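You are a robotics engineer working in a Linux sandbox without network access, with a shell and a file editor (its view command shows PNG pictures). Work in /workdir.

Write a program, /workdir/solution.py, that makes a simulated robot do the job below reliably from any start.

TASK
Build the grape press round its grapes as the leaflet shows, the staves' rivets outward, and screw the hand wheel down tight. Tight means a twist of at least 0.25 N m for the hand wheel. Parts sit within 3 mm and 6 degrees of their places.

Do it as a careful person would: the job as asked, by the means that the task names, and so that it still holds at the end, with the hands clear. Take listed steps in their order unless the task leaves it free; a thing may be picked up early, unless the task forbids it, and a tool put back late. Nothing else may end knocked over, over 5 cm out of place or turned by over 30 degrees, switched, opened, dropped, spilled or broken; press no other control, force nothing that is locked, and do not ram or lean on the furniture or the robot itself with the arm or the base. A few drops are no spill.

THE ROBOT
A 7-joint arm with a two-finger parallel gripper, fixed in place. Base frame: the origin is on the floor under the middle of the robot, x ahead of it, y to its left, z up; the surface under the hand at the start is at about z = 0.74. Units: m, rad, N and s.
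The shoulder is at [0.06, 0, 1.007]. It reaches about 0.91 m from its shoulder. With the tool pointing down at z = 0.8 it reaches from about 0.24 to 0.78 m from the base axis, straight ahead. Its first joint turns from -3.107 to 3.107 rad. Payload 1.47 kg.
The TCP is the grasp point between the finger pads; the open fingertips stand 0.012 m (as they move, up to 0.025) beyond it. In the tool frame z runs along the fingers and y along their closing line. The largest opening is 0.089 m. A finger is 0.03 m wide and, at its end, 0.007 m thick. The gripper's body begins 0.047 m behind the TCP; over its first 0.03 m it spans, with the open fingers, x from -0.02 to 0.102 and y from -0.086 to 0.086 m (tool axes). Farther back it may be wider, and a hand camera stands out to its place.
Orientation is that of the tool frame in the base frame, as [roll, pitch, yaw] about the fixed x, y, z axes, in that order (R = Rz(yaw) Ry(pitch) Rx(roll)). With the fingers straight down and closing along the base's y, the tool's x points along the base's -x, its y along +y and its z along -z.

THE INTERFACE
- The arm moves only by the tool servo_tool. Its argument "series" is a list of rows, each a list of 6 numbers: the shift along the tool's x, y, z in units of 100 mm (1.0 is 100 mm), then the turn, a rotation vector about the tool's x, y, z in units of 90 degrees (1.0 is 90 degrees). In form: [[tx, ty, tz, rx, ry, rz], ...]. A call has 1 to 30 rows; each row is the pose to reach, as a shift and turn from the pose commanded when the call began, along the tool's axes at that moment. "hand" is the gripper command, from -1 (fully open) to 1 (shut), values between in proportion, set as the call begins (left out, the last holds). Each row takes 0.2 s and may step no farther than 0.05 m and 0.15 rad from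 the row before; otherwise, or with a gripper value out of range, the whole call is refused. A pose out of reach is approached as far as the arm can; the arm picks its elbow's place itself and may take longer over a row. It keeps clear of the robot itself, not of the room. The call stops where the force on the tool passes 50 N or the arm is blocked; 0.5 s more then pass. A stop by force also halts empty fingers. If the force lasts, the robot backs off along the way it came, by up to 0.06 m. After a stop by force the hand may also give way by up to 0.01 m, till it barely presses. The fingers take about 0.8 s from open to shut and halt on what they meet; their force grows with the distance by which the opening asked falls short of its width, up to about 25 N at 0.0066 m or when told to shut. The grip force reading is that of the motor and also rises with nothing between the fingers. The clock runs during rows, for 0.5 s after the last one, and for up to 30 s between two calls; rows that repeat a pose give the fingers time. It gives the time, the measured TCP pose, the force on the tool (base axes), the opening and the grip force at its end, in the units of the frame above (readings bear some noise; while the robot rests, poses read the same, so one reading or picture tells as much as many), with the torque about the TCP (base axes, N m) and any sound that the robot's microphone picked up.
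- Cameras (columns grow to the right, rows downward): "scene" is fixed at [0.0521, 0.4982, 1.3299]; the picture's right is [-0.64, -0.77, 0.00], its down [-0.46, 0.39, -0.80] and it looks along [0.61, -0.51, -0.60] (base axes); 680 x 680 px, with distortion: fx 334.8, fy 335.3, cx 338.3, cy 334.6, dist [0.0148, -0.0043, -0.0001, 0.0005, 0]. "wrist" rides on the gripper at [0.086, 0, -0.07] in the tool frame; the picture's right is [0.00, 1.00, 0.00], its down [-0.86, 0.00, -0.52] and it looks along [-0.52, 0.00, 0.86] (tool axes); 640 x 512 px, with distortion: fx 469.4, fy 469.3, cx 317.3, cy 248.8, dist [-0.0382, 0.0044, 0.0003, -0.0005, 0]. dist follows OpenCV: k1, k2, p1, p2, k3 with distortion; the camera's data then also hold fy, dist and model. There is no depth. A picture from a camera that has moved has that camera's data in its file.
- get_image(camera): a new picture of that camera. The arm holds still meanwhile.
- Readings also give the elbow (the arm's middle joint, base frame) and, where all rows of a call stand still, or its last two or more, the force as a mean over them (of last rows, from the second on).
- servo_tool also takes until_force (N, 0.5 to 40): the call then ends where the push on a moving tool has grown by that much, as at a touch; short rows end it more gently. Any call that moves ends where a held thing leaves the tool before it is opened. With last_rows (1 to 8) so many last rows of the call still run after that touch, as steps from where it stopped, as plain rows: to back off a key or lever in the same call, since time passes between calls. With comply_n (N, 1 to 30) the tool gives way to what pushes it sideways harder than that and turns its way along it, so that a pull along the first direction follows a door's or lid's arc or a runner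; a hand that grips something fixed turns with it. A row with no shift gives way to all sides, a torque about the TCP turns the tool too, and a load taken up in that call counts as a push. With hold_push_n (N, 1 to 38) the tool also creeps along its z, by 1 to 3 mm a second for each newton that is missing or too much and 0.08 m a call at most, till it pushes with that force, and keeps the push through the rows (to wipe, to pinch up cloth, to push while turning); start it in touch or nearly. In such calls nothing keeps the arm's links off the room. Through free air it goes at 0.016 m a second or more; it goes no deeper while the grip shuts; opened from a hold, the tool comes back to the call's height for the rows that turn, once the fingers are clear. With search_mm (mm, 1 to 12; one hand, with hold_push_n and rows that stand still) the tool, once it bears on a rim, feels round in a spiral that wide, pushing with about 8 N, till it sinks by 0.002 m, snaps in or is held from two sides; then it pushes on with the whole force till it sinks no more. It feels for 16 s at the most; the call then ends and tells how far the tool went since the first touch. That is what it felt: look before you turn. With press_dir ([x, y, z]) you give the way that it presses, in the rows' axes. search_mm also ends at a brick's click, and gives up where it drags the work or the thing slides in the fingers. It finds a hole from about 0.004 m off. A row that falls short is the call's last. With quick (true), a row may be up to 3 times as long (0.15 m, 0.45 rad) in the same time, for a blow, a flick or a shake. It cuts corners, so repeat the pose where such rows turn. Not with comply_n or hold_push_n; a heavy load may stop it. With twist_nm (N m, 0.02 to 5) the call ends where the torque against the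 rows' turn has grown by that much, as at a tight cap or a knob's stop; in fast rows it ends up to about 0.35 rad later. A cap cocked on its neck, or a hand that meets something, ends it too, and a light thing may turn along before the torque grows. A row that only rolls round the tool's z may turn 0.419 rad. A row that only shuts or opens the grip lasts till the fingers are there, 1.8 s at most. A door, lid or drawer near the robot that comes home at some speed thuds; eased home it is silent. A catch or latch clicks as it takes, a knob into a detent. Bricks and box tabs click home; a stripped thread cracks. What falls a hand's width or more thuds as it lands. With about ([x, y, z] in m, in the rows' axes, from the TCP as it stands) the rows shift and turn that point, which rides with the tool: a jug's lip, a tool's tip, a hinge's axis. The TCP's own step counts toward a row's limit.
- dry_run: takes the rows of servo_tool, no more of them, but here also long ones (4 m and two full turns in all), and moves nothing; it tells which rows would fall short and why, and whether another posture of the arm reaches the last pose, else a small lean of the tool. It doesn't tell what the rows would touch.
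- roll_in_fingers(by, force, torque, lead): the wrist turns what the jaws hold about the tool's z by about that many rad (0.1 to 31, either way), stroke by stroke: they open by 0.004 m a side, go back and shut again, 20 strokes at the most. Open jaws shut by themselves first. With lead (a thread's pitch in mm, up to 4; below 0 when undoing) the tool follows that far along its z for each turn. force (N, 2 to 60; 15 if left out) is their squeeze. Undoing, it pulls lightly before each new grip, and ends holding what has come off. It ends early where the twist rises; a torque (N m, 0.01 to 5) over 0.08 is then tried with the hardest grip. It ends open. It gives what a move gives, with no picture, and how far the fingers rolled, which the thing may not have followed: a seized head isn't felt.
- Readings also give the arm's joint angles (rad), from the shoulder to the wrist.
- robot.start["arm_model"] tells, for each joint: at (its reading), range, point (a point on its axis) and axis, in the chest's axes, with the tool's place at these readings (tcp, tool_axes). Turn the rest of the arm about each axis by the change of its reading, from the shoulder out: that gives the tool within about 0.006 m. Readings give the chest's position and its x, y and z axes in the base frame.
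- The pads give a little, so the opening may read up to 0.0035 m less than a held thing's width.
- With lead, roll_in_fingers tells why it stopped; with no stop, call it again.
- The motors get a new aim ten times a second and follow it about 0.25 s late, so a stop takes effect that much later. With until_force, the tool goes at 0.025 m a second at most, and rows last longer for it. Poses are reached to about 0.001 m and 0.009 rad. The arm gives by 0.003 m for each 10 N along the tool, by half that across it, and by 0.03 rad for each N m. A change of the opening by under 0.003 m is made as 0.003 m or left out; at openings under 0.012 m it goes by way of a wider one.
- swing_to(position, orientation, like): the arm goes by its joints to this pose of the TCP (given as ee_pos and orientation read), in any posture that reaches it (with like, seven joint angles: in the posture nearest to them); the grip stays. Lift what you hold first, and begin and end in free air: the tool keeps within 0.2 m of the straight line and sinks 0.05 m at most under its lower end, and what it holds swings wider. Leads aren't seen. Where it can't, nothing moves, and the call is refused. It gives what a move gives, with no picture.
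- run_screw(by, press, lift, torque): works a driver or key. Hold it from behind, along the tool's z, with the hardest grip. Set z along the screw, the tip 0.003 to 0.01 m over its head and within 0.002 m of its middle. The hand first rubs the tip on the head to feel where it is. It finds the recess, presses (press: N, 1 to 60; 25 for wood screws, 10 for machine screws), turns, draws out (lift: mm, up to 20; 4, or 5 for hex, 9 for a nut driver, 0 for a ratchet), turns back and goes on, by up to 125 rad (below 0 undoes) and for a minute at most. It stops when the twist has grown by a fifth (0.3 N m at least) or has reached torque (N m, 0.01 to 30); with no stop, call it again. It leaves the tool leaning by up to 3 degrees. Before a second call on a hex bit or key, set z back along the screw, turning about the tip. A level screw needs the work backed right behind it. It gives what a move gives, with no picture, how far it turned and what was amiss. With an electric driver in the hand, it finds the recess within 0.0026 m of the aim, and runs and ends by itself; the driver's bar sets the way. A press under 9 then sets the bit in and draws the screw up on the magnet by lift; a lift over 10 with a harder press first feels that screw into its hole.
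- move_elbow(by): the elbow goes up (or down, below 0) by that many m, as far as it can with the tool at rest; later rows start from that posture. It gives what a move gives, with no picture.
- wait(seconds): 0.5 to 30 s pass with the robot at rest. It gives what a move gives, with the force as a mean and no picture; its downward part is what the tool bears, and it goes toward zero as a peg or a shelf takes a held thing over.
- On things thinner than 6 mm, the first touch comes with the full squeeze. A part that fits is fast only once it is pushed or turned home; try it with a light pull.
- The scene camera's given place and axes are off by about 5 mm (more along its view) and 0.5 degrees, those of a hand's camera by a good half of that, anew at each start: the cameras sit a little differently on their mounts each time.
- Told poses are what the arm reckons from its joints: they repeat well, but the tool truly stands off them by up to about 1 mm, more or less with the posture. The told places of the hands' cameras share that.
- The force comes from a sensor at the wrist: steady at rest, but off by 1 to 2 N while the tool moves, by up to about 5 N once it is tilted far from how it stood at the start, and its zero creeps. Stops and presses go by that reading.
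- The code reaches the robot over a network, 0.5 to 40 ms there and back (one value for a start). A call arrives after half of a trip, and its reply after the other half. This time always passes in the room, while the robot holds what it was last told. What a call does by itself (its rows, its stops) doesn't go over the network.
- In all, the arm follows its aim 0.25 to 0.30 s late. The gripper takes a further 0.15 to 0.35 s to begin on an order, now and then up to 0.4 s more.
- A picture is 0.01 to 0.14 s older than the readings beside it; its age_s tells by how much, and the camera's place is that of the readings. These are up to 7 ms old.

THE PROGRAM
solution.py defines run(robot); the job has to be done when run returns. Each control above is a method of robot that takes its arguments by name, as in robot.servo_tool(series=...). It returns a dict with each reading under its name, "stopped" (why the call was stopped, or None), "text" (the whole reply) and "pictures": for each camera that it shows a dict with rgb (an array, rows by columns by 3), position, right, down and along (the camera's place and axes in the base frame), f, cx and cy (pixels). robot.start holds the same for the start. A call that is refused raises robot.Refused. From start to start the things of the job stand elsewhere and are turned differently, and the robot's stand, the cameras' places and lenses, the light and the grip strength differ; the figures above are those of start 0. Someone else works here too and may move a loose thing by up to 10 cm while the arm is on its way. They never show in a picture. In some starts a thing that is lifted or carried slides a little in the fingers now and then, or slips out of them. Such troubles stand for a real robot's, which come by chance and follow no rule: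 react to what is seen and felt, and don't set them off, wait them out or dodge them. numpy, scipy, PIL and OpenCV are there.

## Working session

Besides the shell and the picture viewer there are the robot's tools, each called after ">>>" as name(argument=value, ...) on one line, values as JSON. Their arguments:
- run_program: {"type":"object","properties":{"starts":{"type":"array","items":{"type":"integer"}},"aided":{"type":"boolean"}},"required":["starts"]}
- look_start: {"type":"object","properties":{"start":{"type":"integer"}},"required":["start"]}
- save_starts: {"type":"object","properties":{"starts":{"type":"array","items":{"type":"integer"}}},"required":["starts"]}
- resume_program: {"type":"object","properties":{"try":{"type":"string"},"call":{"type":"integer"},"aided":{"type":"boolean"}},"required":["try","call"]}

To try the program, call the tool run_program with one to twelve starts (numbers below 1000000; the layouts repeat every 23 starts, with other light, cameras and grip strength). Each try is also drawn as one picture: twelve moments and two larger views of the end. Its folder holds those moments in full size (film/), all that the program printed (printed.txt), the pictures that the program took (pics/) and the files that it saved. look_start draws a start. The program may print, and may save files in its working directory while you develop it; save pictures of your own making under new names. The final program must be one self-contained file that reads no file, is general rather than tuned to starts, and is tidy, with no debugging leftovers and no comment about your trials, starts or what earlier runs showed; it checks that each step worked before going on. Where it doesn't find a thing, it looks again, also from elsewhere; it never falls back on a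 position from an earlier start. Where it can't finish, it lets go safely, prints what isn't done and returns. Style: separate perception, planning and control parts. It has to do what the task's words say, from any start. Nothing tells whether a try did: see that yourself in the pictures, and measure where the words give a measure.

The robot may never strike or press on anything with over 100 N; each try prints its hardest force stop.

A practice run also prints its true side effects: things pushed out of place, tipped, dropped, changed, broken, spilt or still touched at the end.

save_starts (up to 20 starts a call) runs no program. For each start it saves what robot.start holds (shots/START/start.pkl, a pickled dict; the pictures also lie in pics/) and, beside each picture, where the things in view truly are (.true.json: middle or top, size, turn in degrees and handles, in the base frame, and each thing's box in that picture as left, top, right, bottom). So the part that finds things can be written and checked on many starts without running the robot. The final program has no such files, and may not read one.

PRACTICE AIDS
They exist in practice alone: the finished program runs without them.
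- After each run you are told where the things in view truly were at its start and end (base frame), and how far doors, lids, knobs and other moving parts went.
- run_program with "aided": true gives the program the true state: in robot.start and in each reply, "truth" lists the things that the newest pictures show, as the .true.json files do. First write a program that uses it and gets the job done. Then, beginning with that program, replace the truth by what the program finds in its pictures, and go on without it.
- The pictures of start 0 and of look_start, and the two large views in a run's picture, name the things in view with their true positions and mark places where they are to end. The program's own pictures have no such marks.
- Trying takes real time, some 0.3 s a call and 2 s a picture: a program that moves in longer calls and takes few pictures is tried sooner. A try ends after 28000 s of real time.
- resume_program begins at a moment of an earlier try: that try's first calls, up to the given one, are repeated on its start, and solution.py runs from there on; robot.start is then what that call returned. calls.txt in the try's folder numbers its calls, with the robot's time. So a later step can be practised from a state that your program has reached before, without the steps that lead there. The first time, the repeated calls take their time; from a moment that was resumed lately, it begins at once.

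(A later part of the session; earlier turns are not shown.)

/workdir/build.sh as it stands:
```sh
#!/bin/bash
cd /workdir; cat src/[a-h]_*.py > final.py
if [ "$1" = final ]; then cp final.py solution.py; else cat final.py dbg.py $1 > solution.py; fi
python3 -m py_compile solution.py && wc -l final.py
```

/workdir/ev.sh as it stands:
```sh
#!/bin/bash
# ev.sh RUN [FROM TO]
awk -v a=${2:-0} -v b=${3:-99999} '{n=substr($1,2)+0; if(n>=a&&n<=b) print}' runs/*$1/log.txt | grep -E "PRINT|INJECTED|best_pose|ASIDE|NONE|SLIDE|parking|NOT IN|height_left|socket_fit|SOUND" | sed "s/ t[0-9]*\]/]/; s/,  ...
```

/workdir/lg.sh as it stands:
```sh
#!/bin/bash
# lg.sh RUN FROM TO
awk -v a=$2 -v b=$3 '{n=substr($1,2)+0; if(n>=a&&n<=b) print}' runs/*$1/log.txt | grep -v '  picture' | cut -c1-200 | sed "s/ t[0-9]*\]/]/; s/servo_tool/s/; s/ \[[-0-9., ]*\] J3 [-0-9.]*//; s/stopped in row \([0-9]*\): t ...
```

```bash
cd /workdir && cat src/g_scout.py
```

```text
# ======================================================================================
# Control: looking about
# ======================================================================================

class Scout:
    """Takes the camera round and keeps the room's list of things up to date."""

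    FOUND = 0.5               # silhouette score from which a part counts as seen
    RACK_FOUND = 0.3
    PRESENT = 0.55            # share of a part that has to show its colour
    FILLED = 0.86             # the same for a stave to count as standing in its socket
    ALL_ROUND = ((0, 0.5), (1.6, 0), (2.4, 0.2), (0, 0.12), (-1.6, 0), (-2.4, 0.2))   # roll, pitch

    def __init__(self, arm, planner):
        self.arm, self.planner, self.room = arm, planner, planner.room
        self.white, self.mount = None, Pose()

    def shot(self):
        return self.arm.picture(), self.arm.pose, self.arm.opening

    def develop(self, shots):
        return [View(picture, self.white, self.mount, tool, opening)
                for picture, tool, opening in shots]

    def look(self):
        return self.develop([self.shot()])[0]

    def go(self, goal, opening=None, grip=None):
        """Travels clear of all things, with the fingers at that opening or holding the grip."""
        if self.arm.contorted and not grip:
            self.perch()
        self.travel(goal, opening, grip)

    def travel(self, goal, opening, grip=None):
        if grip:
            points, margin = grip.bulk(), Planner.CARRY_MARGIN
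        else:
            points, margin = gripper_points(round(max(opening, self.arm.opening) / MM)), Planner.PATH_MARGIN
        corners = goal and self.planner.route(self.arm.pose, goal, points, margin)
        if not corners:
            raise Setback("there is no clear path")
        first, last = corners
        if np.linalg.norm(first.p - self.arm.pose.p) > MM:
            self.arm.move(first)
        self.arm.sweep(last, opening)
        if last is not goal:
            self.arm.move(goal)

    @staticmethod
    def high_pose(angle, pitch=0.0):
        return Pose(SHOULDER + heading(angle) * 0.53 + UP * (TABLE + 0.43), tool_axes(angle, pitch))

    def perch(self):
        """Goes as high over the table as the arm's posture lets it, and sets that posture right."""
        pose = self.high_pose(np.clip(azimuth(self.arm.pose.p), -0.8, 0.8), 0.6)
        try:
            self.travel(pose, self.arm.opening)
        except Setback:
            if self.arm.pose.p[2] < TABLE + 0.26:
                raise
        self.arm.swing(pose, self.planner.kinematics.solve(pose))

    def shot_of(self, target, distance, roll=0.0, pitch=0.5):
        self.go(self.planner.viewpoint(target, distance, roll, pitch), FULL_OPENING)
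        return self.shot()

    def views_round(self, spot, angles=ALL_ROUND, distance=0.35):
        """Views of a spot, from those of the sides that can be got to."""
        shots = []
        for angle in angles:
            with noting_setbacks("looking round"):
                shots.append(self.shot_of(spot, distance, *angle))
        return self.develop(shots) or [self.look()]

    def sweep_table(self, spread=0.8):
        """Pictures of the whole table; the tool has to be high above it."""
        angles = np.linspace(-spread, spread, 9) * (-1 if self.arm.pose.p[1] > 0 else 1)
        poses = [self.high_pose(angle, 0.4 if k % 2 else 0.8) for k, angle in enumerate(angles)]
        self.arm.swing(poses[0], self.planner.kinematics.solve(poses[0]))
        shots = []
        for pose in poses:
            self.arm.sweep(pose, FULL_OPENING)
            shots.append(self.shot())
        return shots

    # ---- the first survey

    def survey(self):
        shots = self.sweep_table()
        self.white = table_colour([picture for picture, _, _ in shots])
        if not self.find_furniture(self.develop(shots)):
            shots += self.sweep_table(1.1)
            if not self.find_furniture(self.develop(shots)):
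                raise Setback("the press and its two racks weren't found")
        shots += self.calibrate_on_press(shots)
        views = self.develop(shots)
        for rack in self.room.loose(RACK):
            self.orient_rack(rack, views)
        for step in STEPS[1:]:
            self.find_parts(step.kind, len(step.places), views)
        self.room.table = TableTop(views, self.room.things)

    def find_furniture(self, views):
        room = self.room
        room.things = []
        for score, pose in Finder(views, []).anywhere(PRESS)[:1]:
            if score > self.FOUND:
                room.press = room.add(PRESS, pose)
        for score, pose in Finder(views, room.things).anywhere(PRINTS, np.linspace(-1, 1, 21))[:1]:
            if score > self.RACK_FOUND:
                room.add(LEAFLET, pose)
        for score, pose in Finder(views, room.things).anywhere(stocked_rack(RACK_SLOTS))[:2]:
            if score > self.RACK_FOUND:
                rack = room.add(RACK, pose)
                for slot in RACK_SLOTS:
                    room.add(STAVE, pose * slot, rack=rack, slot=slot)
        return room.press in room.things and len(room.loose(RACK)) == 2

    def calibrate_on_press(self, earlier):
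        """Looks at the press from all round, for its pose and for the camera's true seat."""
        press, others = self.room.press, self.room.without(self.room.press)
        shots = [self.shot_of(press.pose(UP * 60 * MM), 0.35, *angle) for angle in self.ALL_ROUND]
        press.pose, self.mount, fit = calibrate(self.develop(earlier + shots), press, others)
        if fit < 0.6:
            raise Setback("the press couldn't be measured")
        views = self.develop(shots)
        press.pose = max((press.pose * Pose(R=socket.R) for socket in SOCKETS),
                         key=lambda pose: spout_and_feet_seen(views, pose))
        return shots

    def orient_rack(self, rack, views):
        """Finds out which way the rivets face, looking from the rack's ends if need be."""
        others = self.room.without(rack, *self.room.staves_in(rack))
        outward = np.sign((rack.pose.p - self.room.press.pose.p) @ rack.pose.R[:, 0])
        ends = [rack.pose((side * outward * 70 * MM, 0, 0)) for side in (1, -1)]
        while True:
            ways = [refine(views, Thing(stocked_rack(RACK_SLOTS), rack.pose * Pose.flat(0, 0, 0, yaw)),
                           others)[0] for yaw in (0, np.pi)]
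            rivets = [rivets_seen(views, [Thing(STAVE, way * slot) for slot in RACK_SLOTS], others)
                      for way in ways]
            if (max(rivets) > 0.02 and min(rivets) < 0.01) or not ends:
                return self.room.set_pose(rack, ways[int(np.argmax(rivets))])
            views = views + self.develop([self.shot_of(ends.pop(0) + UP * 60 * MM, 0.3)])

    def find_parts(self, kind, count, views):
        """Adds up to so many parts of the kind that the views show."""
        for score, pose in Finder(views, self.room.things).anywhere(kind)[:count]:
            if score > self.FOUND:
                self.room.add(kind, refine(views, Thing(kind, pose), self.room.things)[0])

    # ---- looking again

    def relocate(self, thing, views, reach, swing):
        """Measures the thing anew if it is within reach of where it was; tells whether it is."""
        whole = thing.rack or thing
        staves = self.room.staves_in(whole)
        kind = stocked_rack(tuple(stave.slot for stave in staves)) if staves else whole.kind
        others = self.room.without(whole, *staves)
        finder, swing = Finder(views, others), min(swing, np.pi / whole.kind.folds)
        score, pose = finder.near(kind, whole.pose, reach, np.arange(-swing, swing + 0.01, 0.1))
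        if reach > 20 * MM:
            score, pose = finder.near(kind, pose, 15 * MM, np.linspace(-0.15, 0.15, 7))
        if score < (self.RACK_FOUND if whole.kind is RACK else self.FOUND):
            return False
        self.room.set_pose(whole, refine(views, Thing(kind, pose), others, reaches=(10, 6, 4, 2, 2))[0])
        return True

    def refresh(self, views):
        """Measures anew those things on the table that don't show where they were."""
        for thing in filter(self.room.stands_free, self.room.without()):
            if colour_seen(views, thing, self.room.without(thing)) < 0.8:
                self.relocate(thing, views, 0.13, np.pi)

    def confirm(self, thing):
        """Takes a picture from here, and tells whether the thing is about where it was."""
        views, others = [self.look()], self.room.without(thing)
        on_table = thing.rack or self.room.on_table(thing)
        if not (on_table and self.relocate(thing, views, 10 * MM, 0.1)):
            pose, fit = refine(views, thing, others, (2 * MM, 2 * MM, 0, 0, 0, 0.03))
            if fit > 0.3 and not thing.rack:
                thing.pose = pose
            elif on_table:
                return False
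        return colour_seen(views, thing, others) > self.PRESENT

    def find_moved(self, thing):
        """Looks for a thing that has been pushed about on the table; tells whether it is found."""
        if not self.room.stands_free(thing.rack or thing):
            return False
        views = self.views_round(thing.middle, self.ALL_ROUND[:2], 0.42)
        return (self.relocate(thing, views, 0.13, np.pi)
                and colour_seen(views, thing, self.room.without(thing)) > self.PRESENT)

    def pick_out(self, thing, views, centre, reach, cell):
        """Adds a part that lies anyhow within reach of the centre; tells whether it is found."""
        kind, known, table = thing.kind, self.room.without(), self.room.table
        self.refresh(views)
        for spot in Carving(views, known, table, kind, centre, reach, cell).bright_spots():
            central = np.linalg.norm(spot - centre) < 90 * MM and len(views) <= len(self.ALL_ROUND)
            close = views if central else self.views_round(spot)
            self.refresh([] if central else close)
            span = 2 * kind.shape.radius + 15 * MM
            pose = Carving(close, known, table, kind, spot, span, 3 * MM).best_pose()
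            if pose and colour_seen(close, Thing(kind, pose), known, np.mean) > self.PRESENT:
                self.room.things.append(thing)
                self.room.set_pose(thing, pose)
                self.room.note_place(thing)
                return True
        return False

    def find_fallen(self, thing):
        """Looks all round for a thing that may lie anyhow; forgets it unless it is found."""
        self.room.forget(thing)
        over_press = np.linalg.norm((thing.middle - self.room.press.middle)[:2]) < 0.1
        spot = np.array([*thing.middle[:2], TABLE + (0.1 if over_press else 0.04)])
        return self.pick_out(thing, self.views_round(spot), spot, 0.33, 6 * MM)

    def find_again(self, thing):
        return self.find_moved(thing) or self.find_fallen(thing)

    def search_table(self, kind):
        """Looks over the whole table for one more part of the kind."""
        for spread in (0.9, 1.15, 0.7):
            self.perch()
            views, count = self.develop(self.sweep_table(spread)), len(self.room.things)
            if kind is not STAVE:
                self.find_parts(kind, 1, views)
            if len(self.room.things) > count or self.pick_out(
                    Thing(kind, Pose()), views, (0.55, 0, TABLE), 0.7, 8 * MM):
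                return
        raise Impasse(f"no {kind.name} was found")

    # ---- checking the work

    def measure_seat(self, thing, views, least):
        """Measures a part in the press and notes whether it is in its place; tells whether it could."""
        others = self.room.without(thing)
        if thing.kind is STAVE:
            pose, seen = thing.pose, colour_seen(views, thing, others) > self.FILLED
        else:
            pose, fit = seat_pose(views, thing, others)
            seen = fit > least and colour_seen(views, Thing(thing.kind, pose), others) > self.PRESENT
        if seen:
            thing.pose = pose
            self.room.note_place(thing)
        return seen

    def check_seat(self, thing, view):
        """Makes sure that a part sits in its place; else it is found, and counts as loose."""
        if self.measure_seat(thing, [view], 0.3) and thing.place:
            return
        views = [view] + self.views_round(thing.middle, self.ALL_ROUND[1:5:3], 0.27)
        if not self.measure_seat(thing, views, 0.3):
            self.find_fallen(thing)

    def inspect_staves(self):
        """Sees from all round whether every stave is home; those that aren't count as loose."""
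        room, staves = self.room, self.room.of_kind(STAVE)
        views = self.views_round(room.press.pose(UP * 100 * MM), distance=0.3)
        fits = np.array([socket_fit(views, stave, room.without(stave)) for stave in staves])
        strays = [stave for stave, fit in zip(staves, fits) if fit < 0.6 * np.median(fits)]
        room.forget(*strays)
        for stave in strays:
            self.find_fallen(stave)
        return room.open_steps()[0].kind is not STAVE

    def inspect_press(self):
        """Sees after a mishap whether the parts that lie free in the press are still in place."""
        room = self.room
        parts = [thing for thing in room.of_kind(PLATE, BLOCK, BRIDGE) if thing.place]
        views = parts and self.views_round(room.press.middle, self.ALL_ROUND[:2] + self.ALL_ROUND[4:5], 0.3)
        for thing in parts:
            if not (self.measure_seat(thing, views, 0.5) or colour_seen(views, thing, room.without(thing)) > 0.3):
                thing.place = None
            if not thing.place:
                return room.loosen_above(thing)
```

```bash
cd /workdir && cat src/h_job.py
```

```text
# ======================================================================================
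# Control: the job
# ======================================================================================

class Builder:
    TOUCH = 5.0               # N
    TIGHT = 0.35              # N m
    PATIENCE = 14             # moves without headway
    PROBES = ((0, 0), (0, 0), (0, 2), (0, -2), (2, 0), (-2, 0))       # mm along the part's x and y

    def __init__(self, robot):
        self.arm, self.room = Arm(robot), Room()
        self.planner = Planner(Kinematics(robot.start), self.room)
        self.scout = Scout(self.arm, self.planner)
        self.grip = None      # on the part that is being handled
        self.staves_home = False

    def build(self):
        """Works through the leaflet until it is done, or nothing more comes of trying."""
        self.scout.survey()
        fruitless = best = 0
        while self.room.open_steps() and fruitless < self.PATIENCE:
            step = self.room.open_steps()[0]
            with noting_setbacks(step.kind.name):
                self.advance(step)
            if self.grip:
                self.recover()
            placed = sum(thing.place is not None for thing in self.room.things)
            fruitless, best = 0 if placed > best else fruitless + 1, max(best, placed)

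    def advance(self, step):
        """Moves one part to its place, or to a spot from where it can go there."""
        if step.kind is HOOP and not self.staves_home:
            self.staves_home = self.scout.inspect_staves()
            return
        if not self.room.loose(step.kind):
            return self.scout.search_table(step.kind)
        move = self.approach(step)
        if move.grip.width == 0:
            self.rake(move)
        else:
            self.take(move)
            self.deliver(move, step)
        thing = move.grip.thing
        thing.made_way = thing.kind is not step.kind
        if move.place and step.kind is not WHEEL:
            thing.tries += 1
            self.check_seats(thing)

    def deliver(self, move, step):
        if move.slides:
            self.arm.touch(move.tool.raised(move.grip.tool.p[2] - move.tool.p[2]), 3 * self.TOUCH)
        elif move.place:
            self.set_in(move, step)
        else:
            self.set_aside(move)
        if move.place and step.kind is WHEEL:
            self.screw_down(move)
        else:
            self.let_go(move)

    def check_seats(self, thing):
        """Sees that the part sits in its place, and that it hasn't pushed its fellow out of its own."""
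        view = self.scout.look()
        fellows = [other for other in self.room.of_kind(thing.kind) if other.place and other.kind is not STAVE]
        for part in [thing] + fellows:
            self.scout.check_seat(part, view)

    def recover(self):
        """Frees the hand after a setback, and sees where things are now."""
        grip, lifted = self.grip, self.room.held
        with noting_setbacks(grip.thing.kind.name):
            move = self.arm.holding and self.planner.parking_move(grip)
            if move:
                self.set_aside(move)
                self.let_go(move)
        with noting_setbacks(grip.thing.kind.name):
            if self.grip:
                self.let_go_here()
                self.scout.find_again(grip.thing)
            if lifted and np.linalg.norm((lifted.middle - self.room.press.middle)[:2]) < 0.2:
                self.scout.inspect_press()

    def let_go_here(self):
        """Lowers what the fingers may hold until it rests, opens them and rises."""
        arm, grip, lifted = self.arm, self.grip, self.room.held
        self.grip = self.room.held = None
        if arm.holding:
            arm.holding = False
            arm.touch(Pose((*arm.pose.p[:2], TABLE), arm.pose.R), self.TOUCH)
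        if lifted:
            lifted.pose = arm.pose * grip.hold.inverse()
        arm.set_fingers(min(max(arm.opening + 6 * MM, grip.release), FULL_OPENING))
        way_out = straight(arm.pose, arm.pose.raised(60 * MM), 12 * MM)
        if not lifted and near(arm.pose, grip.tool, 6 * MM, 0.1):
            way_out = map(grip.way_in, way_out)
        arm.follow(way_out)

    def withdraw(self):
        if self.grip:
            self.let_go_here()
        self.scout.perch()

    # ---- taking a part

    def approach(self, step):
        """Hovers over a part until fresh pictures bear out the plan; returns the move."""
        thing, sightings = None, 0
        for _ in range(6):
            move = self.planner.plan(step, thing) or (sightings and move.followed())
            if not move:
                self.scout.find_again(thing or self.room.loose(step.kind)[0])
                raise Setback("no grip was found")
            grip, sightings = move.grip, sightings if move.grip.thing is thing else 0
            hover = self.planner.hover(grip.entry, gripper_points(round(grip.opening / MM)), 70 * MM)
            if sightings and hover and near(hover, self.arm.pose, 12 * MM, 0.3):
                return move
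            self.scout.go(hover, grip.opening)
            if sightings > 1:
                return move
            thing, was = grip.thing, grip.thing.pose
            if self.scout.confirm(thing):
                sightings += 1
            elif self.scout.find_again(thing) and not thing.place:
                sightings = 2 if near(thing.pose, was, 4 * MM, 0.1) else 0
            else:
                break
        raise Setback("it isn't where it was seen")

    def take(self, move):
        grip = self.grip = move.grip
        grip.thing.failed_holds.append(grip.hold)         # it counts as failed until it has worked
        self.pinch(grip)
        if not move.slides:
            self.lift(grip)
        grip.thing.failed_holds.clear()

    def descend(self, grip):
        top = Pose((*grip.tool.p[:2], self.arm.aim.p[2]), grip.tool.R)
        self.arm.move(grip.way_in(top), grip.opening)
        self.arm.follow(map(grip.way_in, straight(top, grip.tool, 4.5 * MM)), until_force=self.TOUCH)
        if self.arm.pose.p[2] > grip.tool.p[2] + 2 * MM:
            raise Setback("the fingers met something on their way down")

    def pinch(self, grip):
        arm = self.arm
        self.descend(grip)
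        arm.set_fingers(0.0)
        if abs(arm.opening - grip.width) > 3.5 * MM:
            raise Setback(f"the fingers closed to {arm.opening / MM:.0f} mm")
        grip.hold = grip.hold * grip.tool.inverse() * arm.pose

    def lift(self, grip):
        """Raises the part a little, and puts it back if it doesn't come along as it should."""
        arm, thing = self.arm, grip.thing
        start, width, rack = arm.aim, arm.opening, thing.rack
        arm.holding, self.room.held, thing.rack = True, thing, None
        if np.any(grip.escape):
            arm.move(arm.pose.raised(2 * MM))
            arm.move(arm.pose.shifted(grip.escape))
        caught = arm.touch(arm.pose.raised(22 * MM), 3 * self.TOUCH)
        if caught or abs(arm.opening - width) > 1.2 * MM:
            arm.touch(start, self.TOUCH)
            arm.holding, self.room.held, thing.rack = False, None, rack
            raise Setback("it is caught" if caught else "it slid in the fingers")

    def rake(self, move):
        self.grip = move.grip
        self.descend(move.grip)
        self.arm.touch(move.tool, 3 * self.TOUCH)
        self.rise(move)

    # ---- setting it down

    def carry(self, move, least):
        """Takes the part to over its goal, and sees how it sits in the fingers."""
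        grip = move.grip
        self.scout.go(self.planner.hover(move.tool, grip.bulk(), least, Planner.CARRY_MARGIN), grip=grip)
        grip.hold = hold_seen(self.scout.look(), grip, self.room.without())

    def line_up(self, move, least, probe=(0, 0)):
        """Brings the part, as it sits in the fingers, square over its goal."""
        tool = move.tool.shifted(move.goal.R @ (*probe, 0) * MM)
        hover = self.planner.hover(tool, move.grip.bulk(), least)
        if not (hover and near(hover, self.arm.pose, 0.1, 0.6)):
            raise Setback("it sits askew in the fingers")
        self.arm.move(hover)
        return tool

    def lower(self, move, tool, **manner):
        """Lowers the part till it touches; returns how far over its goal that is."""
        touched = self.arm.touch(tool.raised(0 if move.drop else -10 * MM), self.TOUCH, **manner)
        if not (touched or move.drop):
            raise Setback("it found nothing to rest on")
        return self.arm.pose.p[2] - tool.p[2]

    def let_go(self, move):
        self.arm.set_fingers(max(move.grip.release, self.arm.opening))
        self.rise(move)

    def rise(self, move):
        move.grip.thing.pose = move.goal
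        self.grip = self.room.held = None
        self.arm.move(self.planner.lifted(self.arm.pose, self.arm.pose.p[2] + 90 * MM) or self.arm.pose)

    def set_aside(self, move):
        self.carry(move, 30 * MM)
        if not self.planner.can_set(move, 3 * MM, MM):
            raise Setback("it sits askew in the fingers")
        self.lower(move, self.line_up(move, 20 * MM))

    def set_in(self, move, step):
        """Lowers the part into its place; where it bears on a rim, tries again a little aside."""
        def lead_in(pose):
            over_entry = (pose.p[2] - move.tool.p[2] - step.entry) / MM
            return pose.shifted(move.goal.R @ X * step.lead_in
                                * np.interp(over_entry, (-25, -8, 8, 25), (0, 1, 1, 0)))

        arm, grip, taken = self.arm, move.grip, move.grip.hold
        for probe in self.PROBES:
            least = max(step.entry - move.drop, 0) + 12 * MM
            self.carry(move, least)
            slid = abs(grip.hold.p[2] - taken.p[2])
            margins = np.array((2.4, 2.0, 1.5, 1.0) if step.tipped else (1.0,)) * MM
            if not (lean_of(move.goal * grip.hold) < step.lean + 0.15 and slid < step.slide
                    and any(self.planner.can_set(move, step.drop + 4 * MM, margin) for margin in margins)):
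                raise Setback("it sits askew in the fingers")
            left = self.lower(move, self.line_up(move, least, probe), pace=step.pace, detour=lead_in)
            if step.tipped:
                arm.settle(move.tool)
            if self.goes_in(move, left, entered=step.entry - move.drop - left - slid / 2):
                return
            arm.move(arm.pose.raised(10 * MM))
        raise Setback("it doesn't go in")

    def goes_in(self, move, left, entered):
        """Whether a part may be let go that has stopped so far over its goal, and so deep in its guide."""
        if move.grip.thing.kind is WHEEL:
            return self.thread_catches(move.grip)
        return left < 2.5 * MM or (move.grip.thing.kind is STAVE and entered > MM and self.let_sink(move))

    def let_sink(self, move):
        """Opens round a stave that is in its socket's mouth and follows it down; takes it again
        if it doesn't sink."""
        self.arm.set_fingers(move.grip.release)
        if not self.arm.touch(move.tool, self.TOUCH):
            return True
        self.arm.set_fingers(0.0)
        self.arm.holding = True
        return False

    # ---- the hand wheel

    def thread_catches(self, grip):
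        """Turns the wheel, pushed onto the spindle, and tries with a light pull whether it is fast."""
        arm = self.arm
        hub = (arm.pose * grip.hold.inverse()).p
        arm.follow([nudged(arm.aim, hub, (0, 0, 0, 0, 0, -0.13 * k)) for k in range(1, 16)], hold_push_n=6)
        low = arm.pose
        arm.touch(low.raised(9 * MM), 12, pace=MM)
        return arm.pose.p[2] < low.p[2] + 3.5 * MM

    def screw_down(self, move):
        """Spins the wheel down its thread; if it binds early, backs it off and tries again."""
        arm, grip = self.arm, move.grip
        left = arm.pose.p[2] - move.tool.p[2]
        arm.set_fingers(grip.width + 14 * MM)
        for attempt in range(3):
            arm.touch(self.over_spindle(move, left + 3 * MM + fingertip(grip.width)), self.TOUCH)
            if attempt:
                arm.call("roll_in_fingers", by=-2 * np.pi, lead=-2, force=20)
            for _ in range(5):
                if arm.call("roll_in_fingers", by=4 * np.pi, lead=2, torque=self.TIGHT + 0.05, force=20):
                    break
            tight, left = self.takes_twist(grip), self.height_left(move)
            if left < (3 * MM if tight else -3 * MM):
                break
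        self.rise(move)
        self.scout.check_seat(grip.thing, self.scout.look())
        for wheel in self.room.of_kind(WHEEL):
            wheel.place = wheel.place if tight and abs(left) < 3 * MM else None
            if not wheel.place and np.linalg.norm(wheel.pose.p - move.goal.p) < 20 * MM:
                raise Impasse("the hand wheel is on its thread, but didn't come down tight")

    @staticmethod
    def over_spindle(move, height):
        """The upright tool at that height over the wheel's place."""
        return Pose(move.goal(UP * height), tool_axes(azimuth(move.goal.p)))

    def height_left(self, move):
        """Feels with the shut fingers how far over its place the wheel stands."""
        arm = self.arm
        top = self.over_spindle(move, 2 * WHEEL.shape.half_size[2] + fingertip(0.0))
        arm.move(top.raised(25 * MM))
        arm.set_fingers(0.0)
        arm.touch(top.raised(-5 * MM), self.TOUCH)
        left = arm.pose.p[2] - top.p[2]
        arm.move(top.raised(25 * MM))
        arm.set_fingers(move.grip.width + 18 * MM)
        return left

    def takes_twist(self, grip):
        """Whether the wheel, gripped hard and turned little by little, bears the twist."""
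        arm, free, twist = self.arm, self.arm.twist, 0.0
        arm.set_fingers(0.0)
        for _ in range(25 if abs(arm.opening - grip.width) < 3.5 * MM else 0):
            arm.follow([arm.aim * Pose.flat(0, 0, 0, 0.005)] * 2)
            twist = arm.twist - free
            if twist > self.TIGHT:
                break
        arm.set_fingers(grip.width + 14 * MM)
        return twist > self.TIGHT


def run(robot):
    builder = Builder(robot)
    try:
        builder.build()
    except (Setback, Impasse) as trouble:
        print(trouble)
    with noting_setbacks("withdrawing"):
        builder.withdraw()
    missing = [step.kind.name for step in builder.room.open_steps()]
    print(f"Not done: {', '.join(missing)}." if missing else "The press is built and tight.")
```

```bash
cd /workdir && cat dbg.py | head -150; cat x_tray.py; ./ev.sh 039_start202 | head -70
```

```text
# ---------------------------------------------------------------- DEBUG TAIL
import pickle as _pk, json as _js, time as _tm
_log=open('log.txt','w',buffering=1); _S={'n':0,'t':0,'views':[],'room':None,'truth':None}
_print=print
def L(*a): _print(f"[{_S['n']} t{_S['t']:.0f}]",*a,file=_log)
def print(*a):
    L('PRINT',*a);_S['p']=_S.get('p',0)+1
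    if _S['p']<5 or 'Not done' in str(a[0]) or 'is built' in str(a[0]): _print(f"[{_S['n']}]",*[str(x)[:110] for x in a])
def F(p): return f'({p.p[0]*1e3:.1f},{p.p[1]*1e3:.1f},{(p.p[2]-TABLE)*1e3:.1f},{np.degrees(p.yaw):.1f},t{np.degrees(p.tilt):.1f})'
def D(a,b,c=np.zeros(3)): return f'd{((a(c)-b(c))*1e3).round(1).tolist()}r{np.degrees(turn_vector(a.R@b.R.T)).round(1).tolist()}'
_call=Arm.call
def _c(self,control,**k):
    _S['n']+=1
    try: return _call(self,control,**k)
    finally:
        r=self.reading;_S['t']=r['time']
        L(' ',control,len(k.get('series',[])),{a:(round(b,2) if isinstance(b,float) else b) for a,b in k.items() if a not in('series','position','like','orientation')},F(self.pose),'w%.1f'%(r['grip_width']*1e3),'F',r['force'],r['ft_torque'],'J3 %.1f'%r['joint angles'][2],r['stopped'] or '',*[f'SOUND {v}' for a,v in r.items() if 'sound' in a and v])
Arm.call=_c
def _pic(self):
    _S['n']+=1;r=self.robot.get_image(camera='wrist');_S['truth']=r.get('truth')
    room=_S['room'];_S['views'].append(dict(n=_S['n'],tool=(self.pose.p,self.pose.R),opening=self.opening,truth=r.get('truth'),white=_S['scout'].white,mount=(_S['scout'].mount.p,_S['scout'].mount.R),things=[(t.kind.name,t.pose.p,t.pose.R,t.place is not None) for t in room.things]))
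    _pk.dump(_S['views'],open('views.pkl','wb'));L('  picture');return r['pictures']['wrist']
Arm.picture=_pic
def _wrap(o,name,after):
    f=getattr(o,name) if not isinstance(o,dict) else o[name]
    def g(*a,**k):
        t=_tm.process_time();r=f(*a,**k);s=after(r,*a,**k)
        if s: L(name,s,f'{_tm.process_time()-t:.1f}s')
        return r
    o.__setitem__(name,g) if isinstance(o,dict) else setattr(o,name,g)
def _init(r,self,arm,pl): _S['room']=pl.room;_S['scout']=self
_wrap(Scout,'__init__',_init)
_wrap(Finder,'near',lambda r,s,k,g,reach,sw: len(s.views)<3 and f'{k.name} {r[0]:.2f} {D(r[1],g)}')
_wrap(Finder,'anywhere',lambda r,s,k,*a: f'{k.name} '+' '.join(f'{x:.2f}{F(p)}' for x,p in r[:3]))
def _hs(r,v,g,o):
    k,h,w=g.thing.kind,g.hold,g.width
    _S['views'][-1]['hold']=(k.name,h.p,h.R,w,r.p,r.R);_pk.dump(_S['views'],open('views.pkl','wb'))
    return f'{k.name} origin {D(r.inverse(),h.inverse())} at pads {D(r.inverse(),h.inverse(),h(UP*0.014))}'
_wrap(globals(),'hold_seen',_hs)
_wrap(globals(),'calibrate',lambda r,*a: f'{F(r[0])} {(r[1].p*1e3).round(1)} {(turn_vector(r[1].R)*1e3).round(1)} {r[2]:.2f}')
_wrap(globals(),'rivets_seen',lambda r,*a: f'{r:.2f}')
_wrap(Planner,'next_move',lambda r,s,t,*a: f'{t.kind.name} '+('NONE' if r is None else f'from {F(t.pose)} lean {lean_of(r.grip.tool):.2f} roll {roll_of(r.grip.tool):.1f} open {r.grip.opening*1e3:.0f} esc {np.round(r.grip.escape,3)} to {F(r.goal)} drop {r.drop*1e3:.0f} {"ASIDE" if r.place is None else ""}{"SLIDE" if r.slides else ""}'))
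_wrap(Builder,'height_left',lambda r,*a: f'left {r*1e3:.1f}')
_wrap(Builder,'thread_catches',lambda r,*a: f'CAUGHT {r}')
_wrap(Builder,'lower',lambda r,*a,**k: f'left {r*1e3:.1f}')
_wrap(globals(),'colour_seen',lambda r,v,t,o,*a: r<0.85 and f'{t.kind.name} {r:.2f}')
def _tr(pose,kind):
    T=[t for v in _S['views'][-6:] for t in v['truth'] or [] if 'centre' in t]
    if not T: return ''
    m=pose(kind.shape.middle);t=min(T,key=lambda t:np.linalg.norm(m-t['centre']))
    return f" | truth {t['name'][:12]} d{((m-t['centre'])*1e3).round(1).tolist()} yaw {t.get('yaw')} tilt {t.get('tilt')}"
_wrap(Carving,'best_pose',lambda r,s: f'{s.kind.name} '+(f'{F(r)} up {r.R[2].round(2).tolist()}{_tr(r,s.kind)}' if r else 'NONE'))
_wrap(globals(),'seat_pose',lambda r,v,t,o: f'{t.kind.name} n{len(v)} fit {r[1]:.2f} {D(r[0],t.pose,t.shape.middle)}{_tr(r[0],t.kind)}')
_wrap(Room,'note_place',lambda r,s,t: not t.place and f'{t.kind.name} NOT IN PLACE')
_wrap(Planner,'clearing_move',lambda r,s,t: f'{t.kind.name} {F(t.pose)} ASIDE '+(F(r.goal) if r else 'NONE'))
_wrap(Scout,'relocate',lambda r,s,t,v,reach,sw: len(v)>2 and f'REFRESH {t.kind.name} {r} {F(t.pose)}')
_wrap(Planner,'parking_move',lambda r,s,g: f'{g.thing.kind.name} '+(F(r.goal) if r else 'NONE'))
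_refine=refine
def refine(v,t,*a,**k):
    r=_refine(v,t,*a,**k)
    if __import__('sys')._getframe(1).f_code.co_name not in ('fitted','best_pose'): L('refine',f'{t.kind.name} {F(r[0])} fit {r[1]:.2f} {D(r[0],t.pose,t.shape.middle)}')
    return r
_lg=Builder.let_go
def _letgo(self,m):
    if m.tipped: L('release',D(self.arm.pose*m.grip.hold.inverse(),m.goal,m.grip.thing.shape.middle),'held',m.grip.hold.p[0].round(3),'drop',m.drop)
    return _lg(self,m)
Builder.let_go=_letgo
_wrap(globals(),'socket_fit',lambda r,v,t,o: r<0.4 and f'{r:.2f} {F(t.pose)}')
_run0=run
def run(robot):
    try: _run0(robot)
    finally: L('RSS MB',__import__('resource').getrusage(0).ru_maxrss//1024,'cpu',round(_tm.process_time()))

# ---- test harness: lays staves against the tray, for the program to fetch
_adv=Builder.advance
_H={'n':0,'rng':None}
def _stow(self):
    room,pl,rng=self.room,self.planner,_H['rng']
    grips=[g for st in room.loose(STAVE)[::2] for g in islice((g for g in pl.grips(st,'aside',3*MM) if lean_of(g.tool)>0.45 and pl.can_take(g)),14)]
    for _ in range(20000):
        a=rng.uniform(0.8,2*np.pi-0.8);up=STAVE.ups[rng.integers(4)];g=grips[rng.integers(len(grips))];st=g.thing
        goal=Pose.flat(*(room.press.pose.p+heading(a)*0.15),rng.uniform(0,7))*STAVE.resting(up)
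        rel=wrap(np.arctan2(goal.R[1,2],goal.R[0,2])-a,np.pi);mv=Move(g,goal)
        if abs(rel)<1.35 or lean_of(mv.tool)>1.2: continue
        goal2=goal.shifted(-heading(a)*rng.uniform(.035,.046))
        if not(pl.clear(g.load(),[mv.tool],5*MM,[st]) and pl.can_set(mv,12*MM,3*MM) and pl.clear(STAVE.shape.surface(3*MM),[goal2],0.0,[st])): continue
        was=st.pose;st.pose=goal;rack=st.rack
        rk=next((m for m in pl.raking_moves(st,st.middle,[goal2.p-goal.p],2*MM) if near(m.goal,goal2,8*MM,0.15)),None);st.pose=was
        if rk: break
    else: return L('STOW none')
    self.scout.go(pl.hover(g.entry,gripper_points(round(g.opening/MM)),70*MM),g.opening)
    self.take(mv);self.carry(mv,30*MM);self.arm.touch(mv.tool,5);self.let_go(mv)
    self.scout.go(pl.hover(rk.grip.entry,gripper_points(0),70*MM),0.0);self.rake(rk)
    L('INJECTED STOW',F(st.pose),f'a{np.degrees(a):.0f}');self.scout.find_fallen(st)
def _advance(self,step):
    if _H['rng'] is None: _H['rng']=np.random.default_rng(int(abs(self.room.press.pose.p.sum())*1e7)%2**31)
    strays=[s for s in self.room.loose(STAVE) if not s.rack]
    if not strays and len(self.room.of_kind(STAVE))==12:
        if _H['n']>=4 or step.kind is not STAVE: raise Impasse('STAVES DONE')
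        _H['n']+=1;return _stow(self)
    return _adv(self,step)
Builder.advance=_advance
[62] INJECTED STOW (475.1,76.1,13.0,-50.4,t90.0) a126
[80] best_pose stave (468.0,93.0,9.9,-46.8,t89.7) | T d[-1.0,0.3,0.2] yaw -45.0 tilt 90
[80] note_place stave NOT IN PLACE
[80] stave from (468.0,93.0,9.9,-46.8,t89.7) lean 0.24 roll 0.6 open 33 to (561.4,372.5,7.0,-150.0,t90.0) ASIDE
[84] stave from (468.5,94.3,9.9,-46.5,t89.7) lean 0.24 roll 0.6 open 33 to (561.4,372.5,7.0,-150.0,t90.0) ASIDE
[96] stave from (561.4,372.5,7.0,-150.0,t90.0) lean 1.04 roll 0.1 open 44 to (513.8,345.0,0.0,180.0) ASIDE
[99] stave from (560.7,372.6,7.0,-149.2,t90.0) lean 1.04 roll 0.1 open 44 to (513.8,345.0,0.0,180.0) ASIDE
[103] PRINT stave: the part left the fingers
[126] best_pose stave (560.9,369.4,7.0,-48.2,t90.0) | T d[-1.0,0.7,0.0] yaw 32.0 tilt 90
[126] note_place stave NOT IN PLACE
[126] stave from (560.9,369.4,7.0,-48.2,t90.0) lean 1.04 roll 0.1 open 44 to (513.8,345.0,0.0,180.0) ASIDE
[129] stave from (560.8,369.4,7.0,-48.0,t90.0) lean 1.04 roll 0.1 open 44 to (513.8,345.0,0.0,180.0) ASIDE
[166] PRINT stave: the part left the fingers
[186] best_pose stave (567.8,-423.9,26.8,90.6,t85.2) | T d[-0.9,0.8,-0.6] yaw 91.0 tilt 96
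[186] note_place stave NOT IN PLACE
[186] stave from (567.8,-423.9,26.8,90.6,t85.2) lean 0.04 roll 0.9 open 44 to (445.6,-267.2,7.0,120.0,t90.0) ASIDE
[192] stave from (567.0,-424.5,26.8,89.4,t85.2) lean 0.04 roll 0.9 open 44 to (445.6,-267.2,7.0,120.0,t90.0) ASIDE
[200] PRINT stave: it sits askew in the fingers
[200] parking_move stave NONE
[221] best_pose stave (391.0,-173.1,7.0,-21.7,t90.0) | T d[-0.3,-0.6,0.0] yaw 120.0 tilt 90
[221] note_place stave NOT IN PLACE
[221] stave from (391.0,-173.1,7.0,-21.7,t90.0) lean 0.00 roll 0.5 open 44 to (418.1,-164.5,7.0,-90.0,t90.0) ASIDE
[224] stave from (390.8,-172.5,7.0,-21.7,t90.0) lean 0.00 roll 0.5 open 44 to (418.1,-164.5,7.0,-90.0,t90.0) ASIDE
[235] stave from (418.1,-164.5,7.0,-90.0,t90.0) lean 0.92 roll 2.2 open 44 to (418.1,-219.5,0.0,90.0) ASIDE
[239] stave from (417.5,-164.7,7.0,-88.9,t90.0) lean 0.92 roll 2.2 open 44 to (418.1,-219.5,0.0,90.0) ASIDE
[289] INJECTED STOW (458.2,-170.8,13.0,-140.3,t90.0) a226
[307] best_pose stave (443.3,-192.5,8.9,-146.8,t88.4) | T d[-0.4,1.2,1.5] yaw -155.0 tilt 90
[307] note_place stave NOT IN PLACE
[307] stave from (443.3,-192.5,8.9,-146.8,t88.4) lean 0.22 roll 0.7 open 33 esc [-0.012 0. 0. ] to (418.1,-274.5,7.0,-90.0,t90.0) ASIDE
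[310] stave from (443.7,-192.3,8.9,-146.5,t88.4) lean 0.22 roll 0.7 open 33 esc [-0.012 0. 0. ] to (418.1,-274.5,7.0,-90.0,t90.0) ASIDE
[323] stave from (418.1,-274.5,7.0,-90.0,t90.0) lean 0.52 roll 1.0 open 44 to (418.1,-219.5,0.0,120.0) ASIDE
[326] stave from (418.1,-275.5,7.0,-90.2,t90.0) lean 0.52 roll 1.1 open 44 to (418.1,-219.5,0.0,120.0) ASIDE
[379] INJECTED STOW (457.8,69.1,13.0,-41.4,t90.0) a135
[397] best_pose stave (431.5,92.2,13.0,-11.4,t90.0) | T d[-0.4,-0.7,0.0] yaw -12.0 tilt 90
[397] note_place stave NOT IN PLACE
[397] stave from (431.5,92.2,13.0,-11.4,t90.0) lean 0.12 roll 1.2 open 32 esc [-0.006 0.01 0. ] to (561.4,372.5,13.0,-60.0,t90.0) ASIDE
[401] stave from (431.4,91.6,13.0,-11.6,t90.0) lean 0.12 roll 1.2 open 32 esc [-0.006 0.01 0. ] to (561.4,372.5,13.0,-60.0,t90.0) ASIDE
[415] stave from (561.4,372.5,13.0,-60.0,t90.0) lean 1.04 roll 0.1 open 32 to (513.8,345.0,0.0,-90.0) ASIDE
[418] stave from (563.2,373.2,13.0,-60.6,t90.0) lean 1.04 roll 0.1 open 32 to (513.8,345.0,0.0,-90.0) ASIDE
[438] PRINT stave: the part left the fingers
[458] best_pose stave (561.5,72.3,0.0,-89.6) | T d[-0.5,0.3,0.0] yaw -90.0 tilt 0
[458] note_place stave NOT IN PLACE
[474] PRINT STAVES DONE
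[477] PRINT Not done: stave,hoop,half plate,dark block,cross block,washer,hand wheel.
```

```bash
cd /workdir && ./ev.sh 039_start199 | sed -n 1,200p | grep -v note_place | tail -32; ./lg.sh 039_start199 368 385
```

```text
[59] INJECTED STOW (545.7,109.3,13.0,84.5,t90.0) a95
[80] best_pose stave (545.5,123.2,7.0,-17.7,t90.0) | T d[0.1,1.0,0.0] yaw 179.0 tilt 90
[80] stave from (545.5,123.2,7.0,-17.7,t90.0) lean 0.92 roll 0.5 open 30 to (513.8,345.0,0.0,90.0) ASIDE
[83] stave from (545.3,123.4,7.0,-17.6,t90.0) lean 0.92 roll 0.5 open 30 to (513.8,345.0,0.0,90.0) ASIDE
[134] INJECTED STOW (463.4,-129.1,13.0,-140.9,t90.0) a231
[152] best_pose stave (458.8,-138.5,14.7,-145.6,t89.4) | T d[-0.6,1.7,-0.8] yaw -145.0 tilt 90
[152] stave from (458.8,-138.5,14.7,-145.6,t89.4) lean 0.80 roll 0.4 open 0 to (449.8,-142.9,14.7,-151.9,t89.4) ASIDESLIDE
[176] best_pose stave (459.0,-138.4,14.9,-145.6,t89.3) | T d[-0.4,1.7,-0.8] yaw -145.0 tilt 90
[176] stave from (459.0,-138.4,14.9,-145.6,t89.3) lean 0.80 roll 0.4 open 0 to (450.1,-142.9,14.9,-152.0,t89.3) ASIDESLIDE
[182] stave from (450.1,-142.9,14.9,-152.0,t89.3) lean 0.80 roll 0.3 open 0 to (376.8,-170.7,14.9,162.8,t89.3) ASIDESLIDE
[209] best_pose stave (451.9,-143.4,7.0,-129.7,t90.0) | T d[1.0,0.9,-4.0] yaw -162.0 tilt 90
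[209] stave NONE
[364] stave from (451.9,-143.4,7.0,-129.7,t90.0) lean 0.38 roll 0.9 open 44 esc [-0.04 0. 0. ] to (611.7,-364.1,7.0,-120.0,t90.0) ASIDE
[368] stave from (450.9,-141.3,7.0,-128.3,t90.0) lean 0.52 roll 2.2 open 44 esc [-0.021 -0.012 0. ] to (591.6,-343.9,7.0,-150.0,t90.0) ASIDE
[371] stave from (451.2,-143.8,7.0,-128.4,t90.0) lean 0.38 roll 2.2 open 44 esc [-0.021 -0.012 0. ] to (591.6,-343.9,7.0,-150.0,t90.0) ASIDE
[377] PRINT stave: there is no clear path
[377] parking_move stave (591.6,-288.9,7.0,150.0,t90.0)
[377] PRINT stave: there is no clear path
[398] best_pose stave (430.3,-155.9,7.0,-83.0,t90.0) | T d[-0.1,1.3,0.0] yaw 109.0 tilt 90
[398] stave from (430.3,-155.9,7.0,-83.0,t90.0) lean 0.00 roll 0.9 open 44 esc [-0.01 0.006 0. ] to (686.8,-343.9,7.0,-30.0,t90.0) ASIDE
[401] stave from (431.1,-157.3,7.0,-82.5,t90.0) lean 0.00 roll 0.9 open 44 esc [-0.01 0.006 0. ] to (686.8,-343.9,7.0,-30.0,t90.0) ASIDE
[415] stave from (686.8,-343.9,7.0,-30.0,t90.0) lean 0.92 roll 0.0 open 44 to (639.2,-316.4,0.0,-120.0) ASIDE
[418] stave from (686.7,-344.6,7.0,-29.9,t90.0) lean 0.92 roll 0.0 open 44 to (639.2,-316.4,0.0,-120.0) ASIDE
[445] PRINT STAVES DONE
[448] PRINT Not done: hoop,half plate,dark block,cross block,washer,hand wheel.
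[368] near stave 0.80 d[-3.0,4.5,0.0]r[0.0,0.0,0.0]
[368] refine stave (450.9,-141.3,7.0,-128.3,t90.0) fit 0.42 d[0.6,-2.9,0.0]r[-0.0,-0.0,1.4]
[368] next_move stave from (450.9,-141.3,7.0,-128.3,t90.0) lean 0.52 roll 2.2 open 44 esc [-0.021 -0.012 0. ] to (591.6,-343.9,7.0,-150.0,t90.0) drop 0 ASIDE
[369] s 22 {h0.01} (453.4,-146.6,101.9,85.4,t29.0) w44.0 F [-0.2,0.5,0.1] 
[370] s 4 {h0.01} (452.4,-146.4,100.8,109.0,t29.9) w44.0 F [-0.2,0.4,0.1] 
[371] near stave 0.73 d[1.5,-4.5,0.0]r[0.0,0.0,0.0]
[371] refine stave (451.2,-143.8,7.0,-128.4,t90.0) fit 0.68 d[-1.0,2.1,0.0]r[-0.0,-0.0,-0.1]
[371] next_move stave from (451.2,-143.8,7.0,-128.4,t90.0) lean 0.38 roll 2.2 open 44 esc [-0.021 -0.012 0. ] to (591.6,-343.9,7.0,-150.0,t90.0) drop 0 ASIDE
[372] s 3 {h0.01} (450.3,-143.6,101.6,109.0,t21.8) w44.0 F [-0.2,0.3,0.0] 
[373] s 16 {uf5.0} (447.2,-134.1,30.4,109.0,t21.8) w44.0 F [-0.1,0.4,0.0] 
[374] s 3 {h1.0} (447.5,-134.2,30.6,109.0,t21.8) w26.0 F [-0.3,0.4,0.0] 
[375] s 2 {} (447.6,-134.2,32.6,109.0,t21.8) w26.0 F [-0.2,0.0,-0.2] 
[376] s 3 {} (427.4,-146.3,32.6,109.0,t21.8) w26.0 F [-0.1,0.4,-0.4] 
[377] s 5 {uf15.0} (427.4,-145.9,54.6,109.0,t21.8) w26.0 F [-0.3,0.4,-0.3] 
[377] PRINT stave: there is no clear path
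[377] parking_move stave (591.6,-288.9,7.0,150.0,t90.0)
[377] PRINT stave: there is no clear path
[378] s 13 {uf5.0} (428.0,-146.4,29.1,109.0,t21.8) w26.0 F [-1.1,0.3,1.0] touch8
[379] s 3 {h0.28} (428.0,-146.4,29.1,109.0,t21.8) w32.0 F [-0.4,0.3,0.2] 
[380] s 5 {} (426.9,-146.7,89.6,109.0,t21.7) w32.0 F [-0.6,0.2,0.0] 
[381] s 6 {} (426.9,-146.2,286.5,109.1,t21.5) w32.0 F [-0.5,0.5,-0.1] 
[382] s 24 {h-1.0} (387.8,-96.6,286.0,-16.3,t28.5) w88.4 F [-0.6,0.1,0.0] 
[384] s 18 {h-1.0} (438.2,-12.3,286.1,75.1,t0.2) w88.4 F [-0.4,0.2,-0.2] 
[385] s 2 {} (437.1,-13.2,268.9,75.1,t0.3) w88.4 F [-0.5,0.2,-0.4] 
```

```bash
cd /workdir && ./ev.sh 039_start189 | grep -v note_place | head -50; for s in 191 192 203; do echo == $s; ./ev.sh 039_start$s | grep -E "SLIDE|PRINT|NONE"; done
```

```text
[63] INJECTED STOW (669.9,142.1,7.0,162.4,t90.0) a81
[81] best_pose stave (671.8,153.1,7.0,-130.2,t90.0) | T d[0.0,-0.3,0.0] yaw -4.0 tilt 90
[81] stave from (671.8,153.1,7.0,-130.2,t90.0) lean 0.55 roll 1.1 open 0 to (706.6,149.0,7.0,-130.8,t90.0) ASIDESLIDE
[85] stave from (671.9,152.3,7.0,-130.7,t90.0) lean 0.55 roll 1.1 open 0 to (706.6,147.9,7.0,-131.3,t90.0) ASIDESLIDE
[89] stave from (706.6,147.9,7.0,-131.3,t90.0) lean 0.12 roll 0.3 open 33 to (698.5,166.1,7.0,-131.3,t90.0) ASIDESLIDE
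[92] stave from (705.4,147.5,7.0,-130.8,t90.0) lean 0.12 roll 0.3 open 33 to (697.1,165.7,7.0,-130.8,t90.0) ASIDESLIDE
[98] stave from (697.1,165.7,7.0,-130.8,t90.0) lean 0.24 roll 0.4 open 33 to (668.6,186.0,7.0,-130.8,t90.0) ASIDESLIDE
[101] stave from (699.8,165.3,7.0,-130.8,t90.0) lean 0.24 roll 0.4 open 33 to (585.4,344.4,7.0,90.0,t90.0) ASIDE
[107] PRINT stave: the part left the fingers
[145] best_pose stave (737.9,138.6,7.0,70.1,t90.0) | T d[-0.5,-1.1,0.0] yaw 180.0 tilt 90
[145] stave from (737.9,138.6,7.0,70.1,t90.0) lean 0.12 roll 0.4 open 44 esc [0. 0.024 0. ] to (585.4,344.4,7.0,-90.0,t90.0) ASIDE
[148] stave from (738.6,138.8,7.0,70.2,t90.0) lean 0.12 roll 0.4 open 44 esc [0. 0.024 0. ] to (585.4,344.4,7.0,-90.0,t90.0) ASIDE
[162] stave from (585.4,344.4,7.0,-90.0,t90.0) lean 0.38 roll 0.9 open 44 to (585.4,399.4,0.0,-120.0) ASIDE
[166] stave from (584.8,344.0,7.0,-91.1,t90.0) lean 0.38 roll 0.9 open 44 to (585.4,399.4,0.0,-120.0) ASIDE
[168] stave from (584.7,343.9,7.0,-92.1,t90.0) lean 0.38 roll 0.9 open 44 to (585.4,399.4,0.0,-120.0) ASIDE
[205] PRINT stave: the fingers met something on their way down
[237] INJECTED STOW (678.5,142.5,13.0,70.1,t90.0) a77
[255] best_pose stave (676.2,153.4,7.0,52.1,t90.0) | T d[-0.5,-1.1,0.0] yaw -121.0 tilt 90
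[255] stave from (676.2,153.4,7.0,52.1,t90.0) lean 1.14 roll 0.8 open 41 to (480.9,288.0,0.0,30.0) ASIDE
[258] stave from (676.5,153.6,7.0,52.1,t90.0) lean 1.14 roll 0.8 open 41 to (480.9,288.0,0.0,30.0) ASIDE
[309] INJECTED STOW (478.7,44.4,7.0,68.3,t90.0) a155
[327] best_pose stave (446.0,54.2,7.0,117.4,t90.0) | T d[-0.1,-0.5,0.0] yaw -147.0 tilt 90
[327] stave from (446.0,54.2,7.0,117.4,t90.0) lean 0.00 roll 0.5 open 33 to (383.4,85.3,7.0,117.4,t90.0) ASIDESLIDE
[330] stave from (446.2,54.8,7.0,116.7,t90.0) lean 0.00 roll 0.4 open 33 to (383.9,86.8,7.0,116.7,t90.0) ASIDESLIDE
[336] stave from (383.9,86.8,7.0,116.7,t90.0) lean 0.38 roll 0.3 open 44 to (480.9,288.0,0.0,30.0) ASIDE
[339] stave from (383.4,84.6,7.0,117.7,t90.0) lean 0.38 roll 0.3 open 44 to (480.9,288.0,0.0,30.0) ASIDE
[370] PRINT STAVES DONE
[373] PRINT Not done: stave,hoop,half plate,dark block,cross block,washer,hand wheel.
== 191
[45] PRINT stave: the part left the fingers
[156] stave NONE
[317] stave NONE
[321] PRINT stave: the part left the fingers
[341] stave NONE
[344] stave NONE
[355] stave from (517.2,-136.5,7.0,-114.4,t90.0) lean 0.80 roll 0.7 open 33 to (557.4,-166.3,7.0,-114.4,t90.0) ASIDESLIDE
[358] stave from (516.9,-136.4,7.0,-114.3,t90.0) lean 0.80 roll 0.7 open 33 to (557.2,-166.1,7.0,-114.3,t90.0) ASIDESLIDE
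[396] PRINT STAVES DONE
[399] PRINT Not done: hoop,half plate,dark block,cross block,washer,hand wheel.
== 192
[271] PRINT STAVES DONE
[274] PRINT Not done: stave,hoop,half plate,dark block,cross block,washer,hand wheel.
== 203
[179] PRINT stave: the part left the fingers
[223] PRINT stave: the part left the fingers
[296] stave from (388.8,2.4,7.0,112.4,t90.0) lean 0.00 roll 0.5 open 33 to (390.9,72.3,7.0,112.4,t90.0) ASIDESLIDE
[300] stave from (389.3,2.6,7.0,112.4,t90.0) lean 0.00 roll 0.5 open 33 to (391.3,72.5,7.0,112.4,t90.0) ASIDESLIDE
[402] stave from (493.9,137.1,7.0,114.9,t90.0) lean 0.52 roll 0.7 open 29 to (468.5,161.2,7.0,114.9,t90.0) ASIDESLIDE
[406] stave from (494.5,137.1,7.0,114.8,t90.0) lean 0.52 roll 0.7 open 29 to (469.2,161.2,7.0,114.8,t90.0) ASIDESLIDE
[409] PRINT stave: the fingers closed to 0 mm
[432] stave from (502.3,141.9,7.0,150.0,t90.0) lean 0.66 roll 0.6 open 29 to (477.4,166.5,7.0,150.0,t90.0) ASIDESLIDE
[436] stave from (502.2,142.0,7.0,150.2,t90.0) lean 0.66 roll 0.6 open 29 to (477.2,166.5,7.0,150.2,t90.0) ASIDESLIDE
[501] PRINT STAVES DONE
[504] PRINT Not done: stave,hoop,half plate,dark block,cross block,washer,hand wheel.
```

```bash
cd /workdir && cp -r src /tmp/src_bak10 && ./build.sh && free -m
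```

```text
2568 final.py
               total        used        free      shared  buff/cache   available
Mem:            3984         379        3436          13         417        3605
Swap:              0           0           0
```

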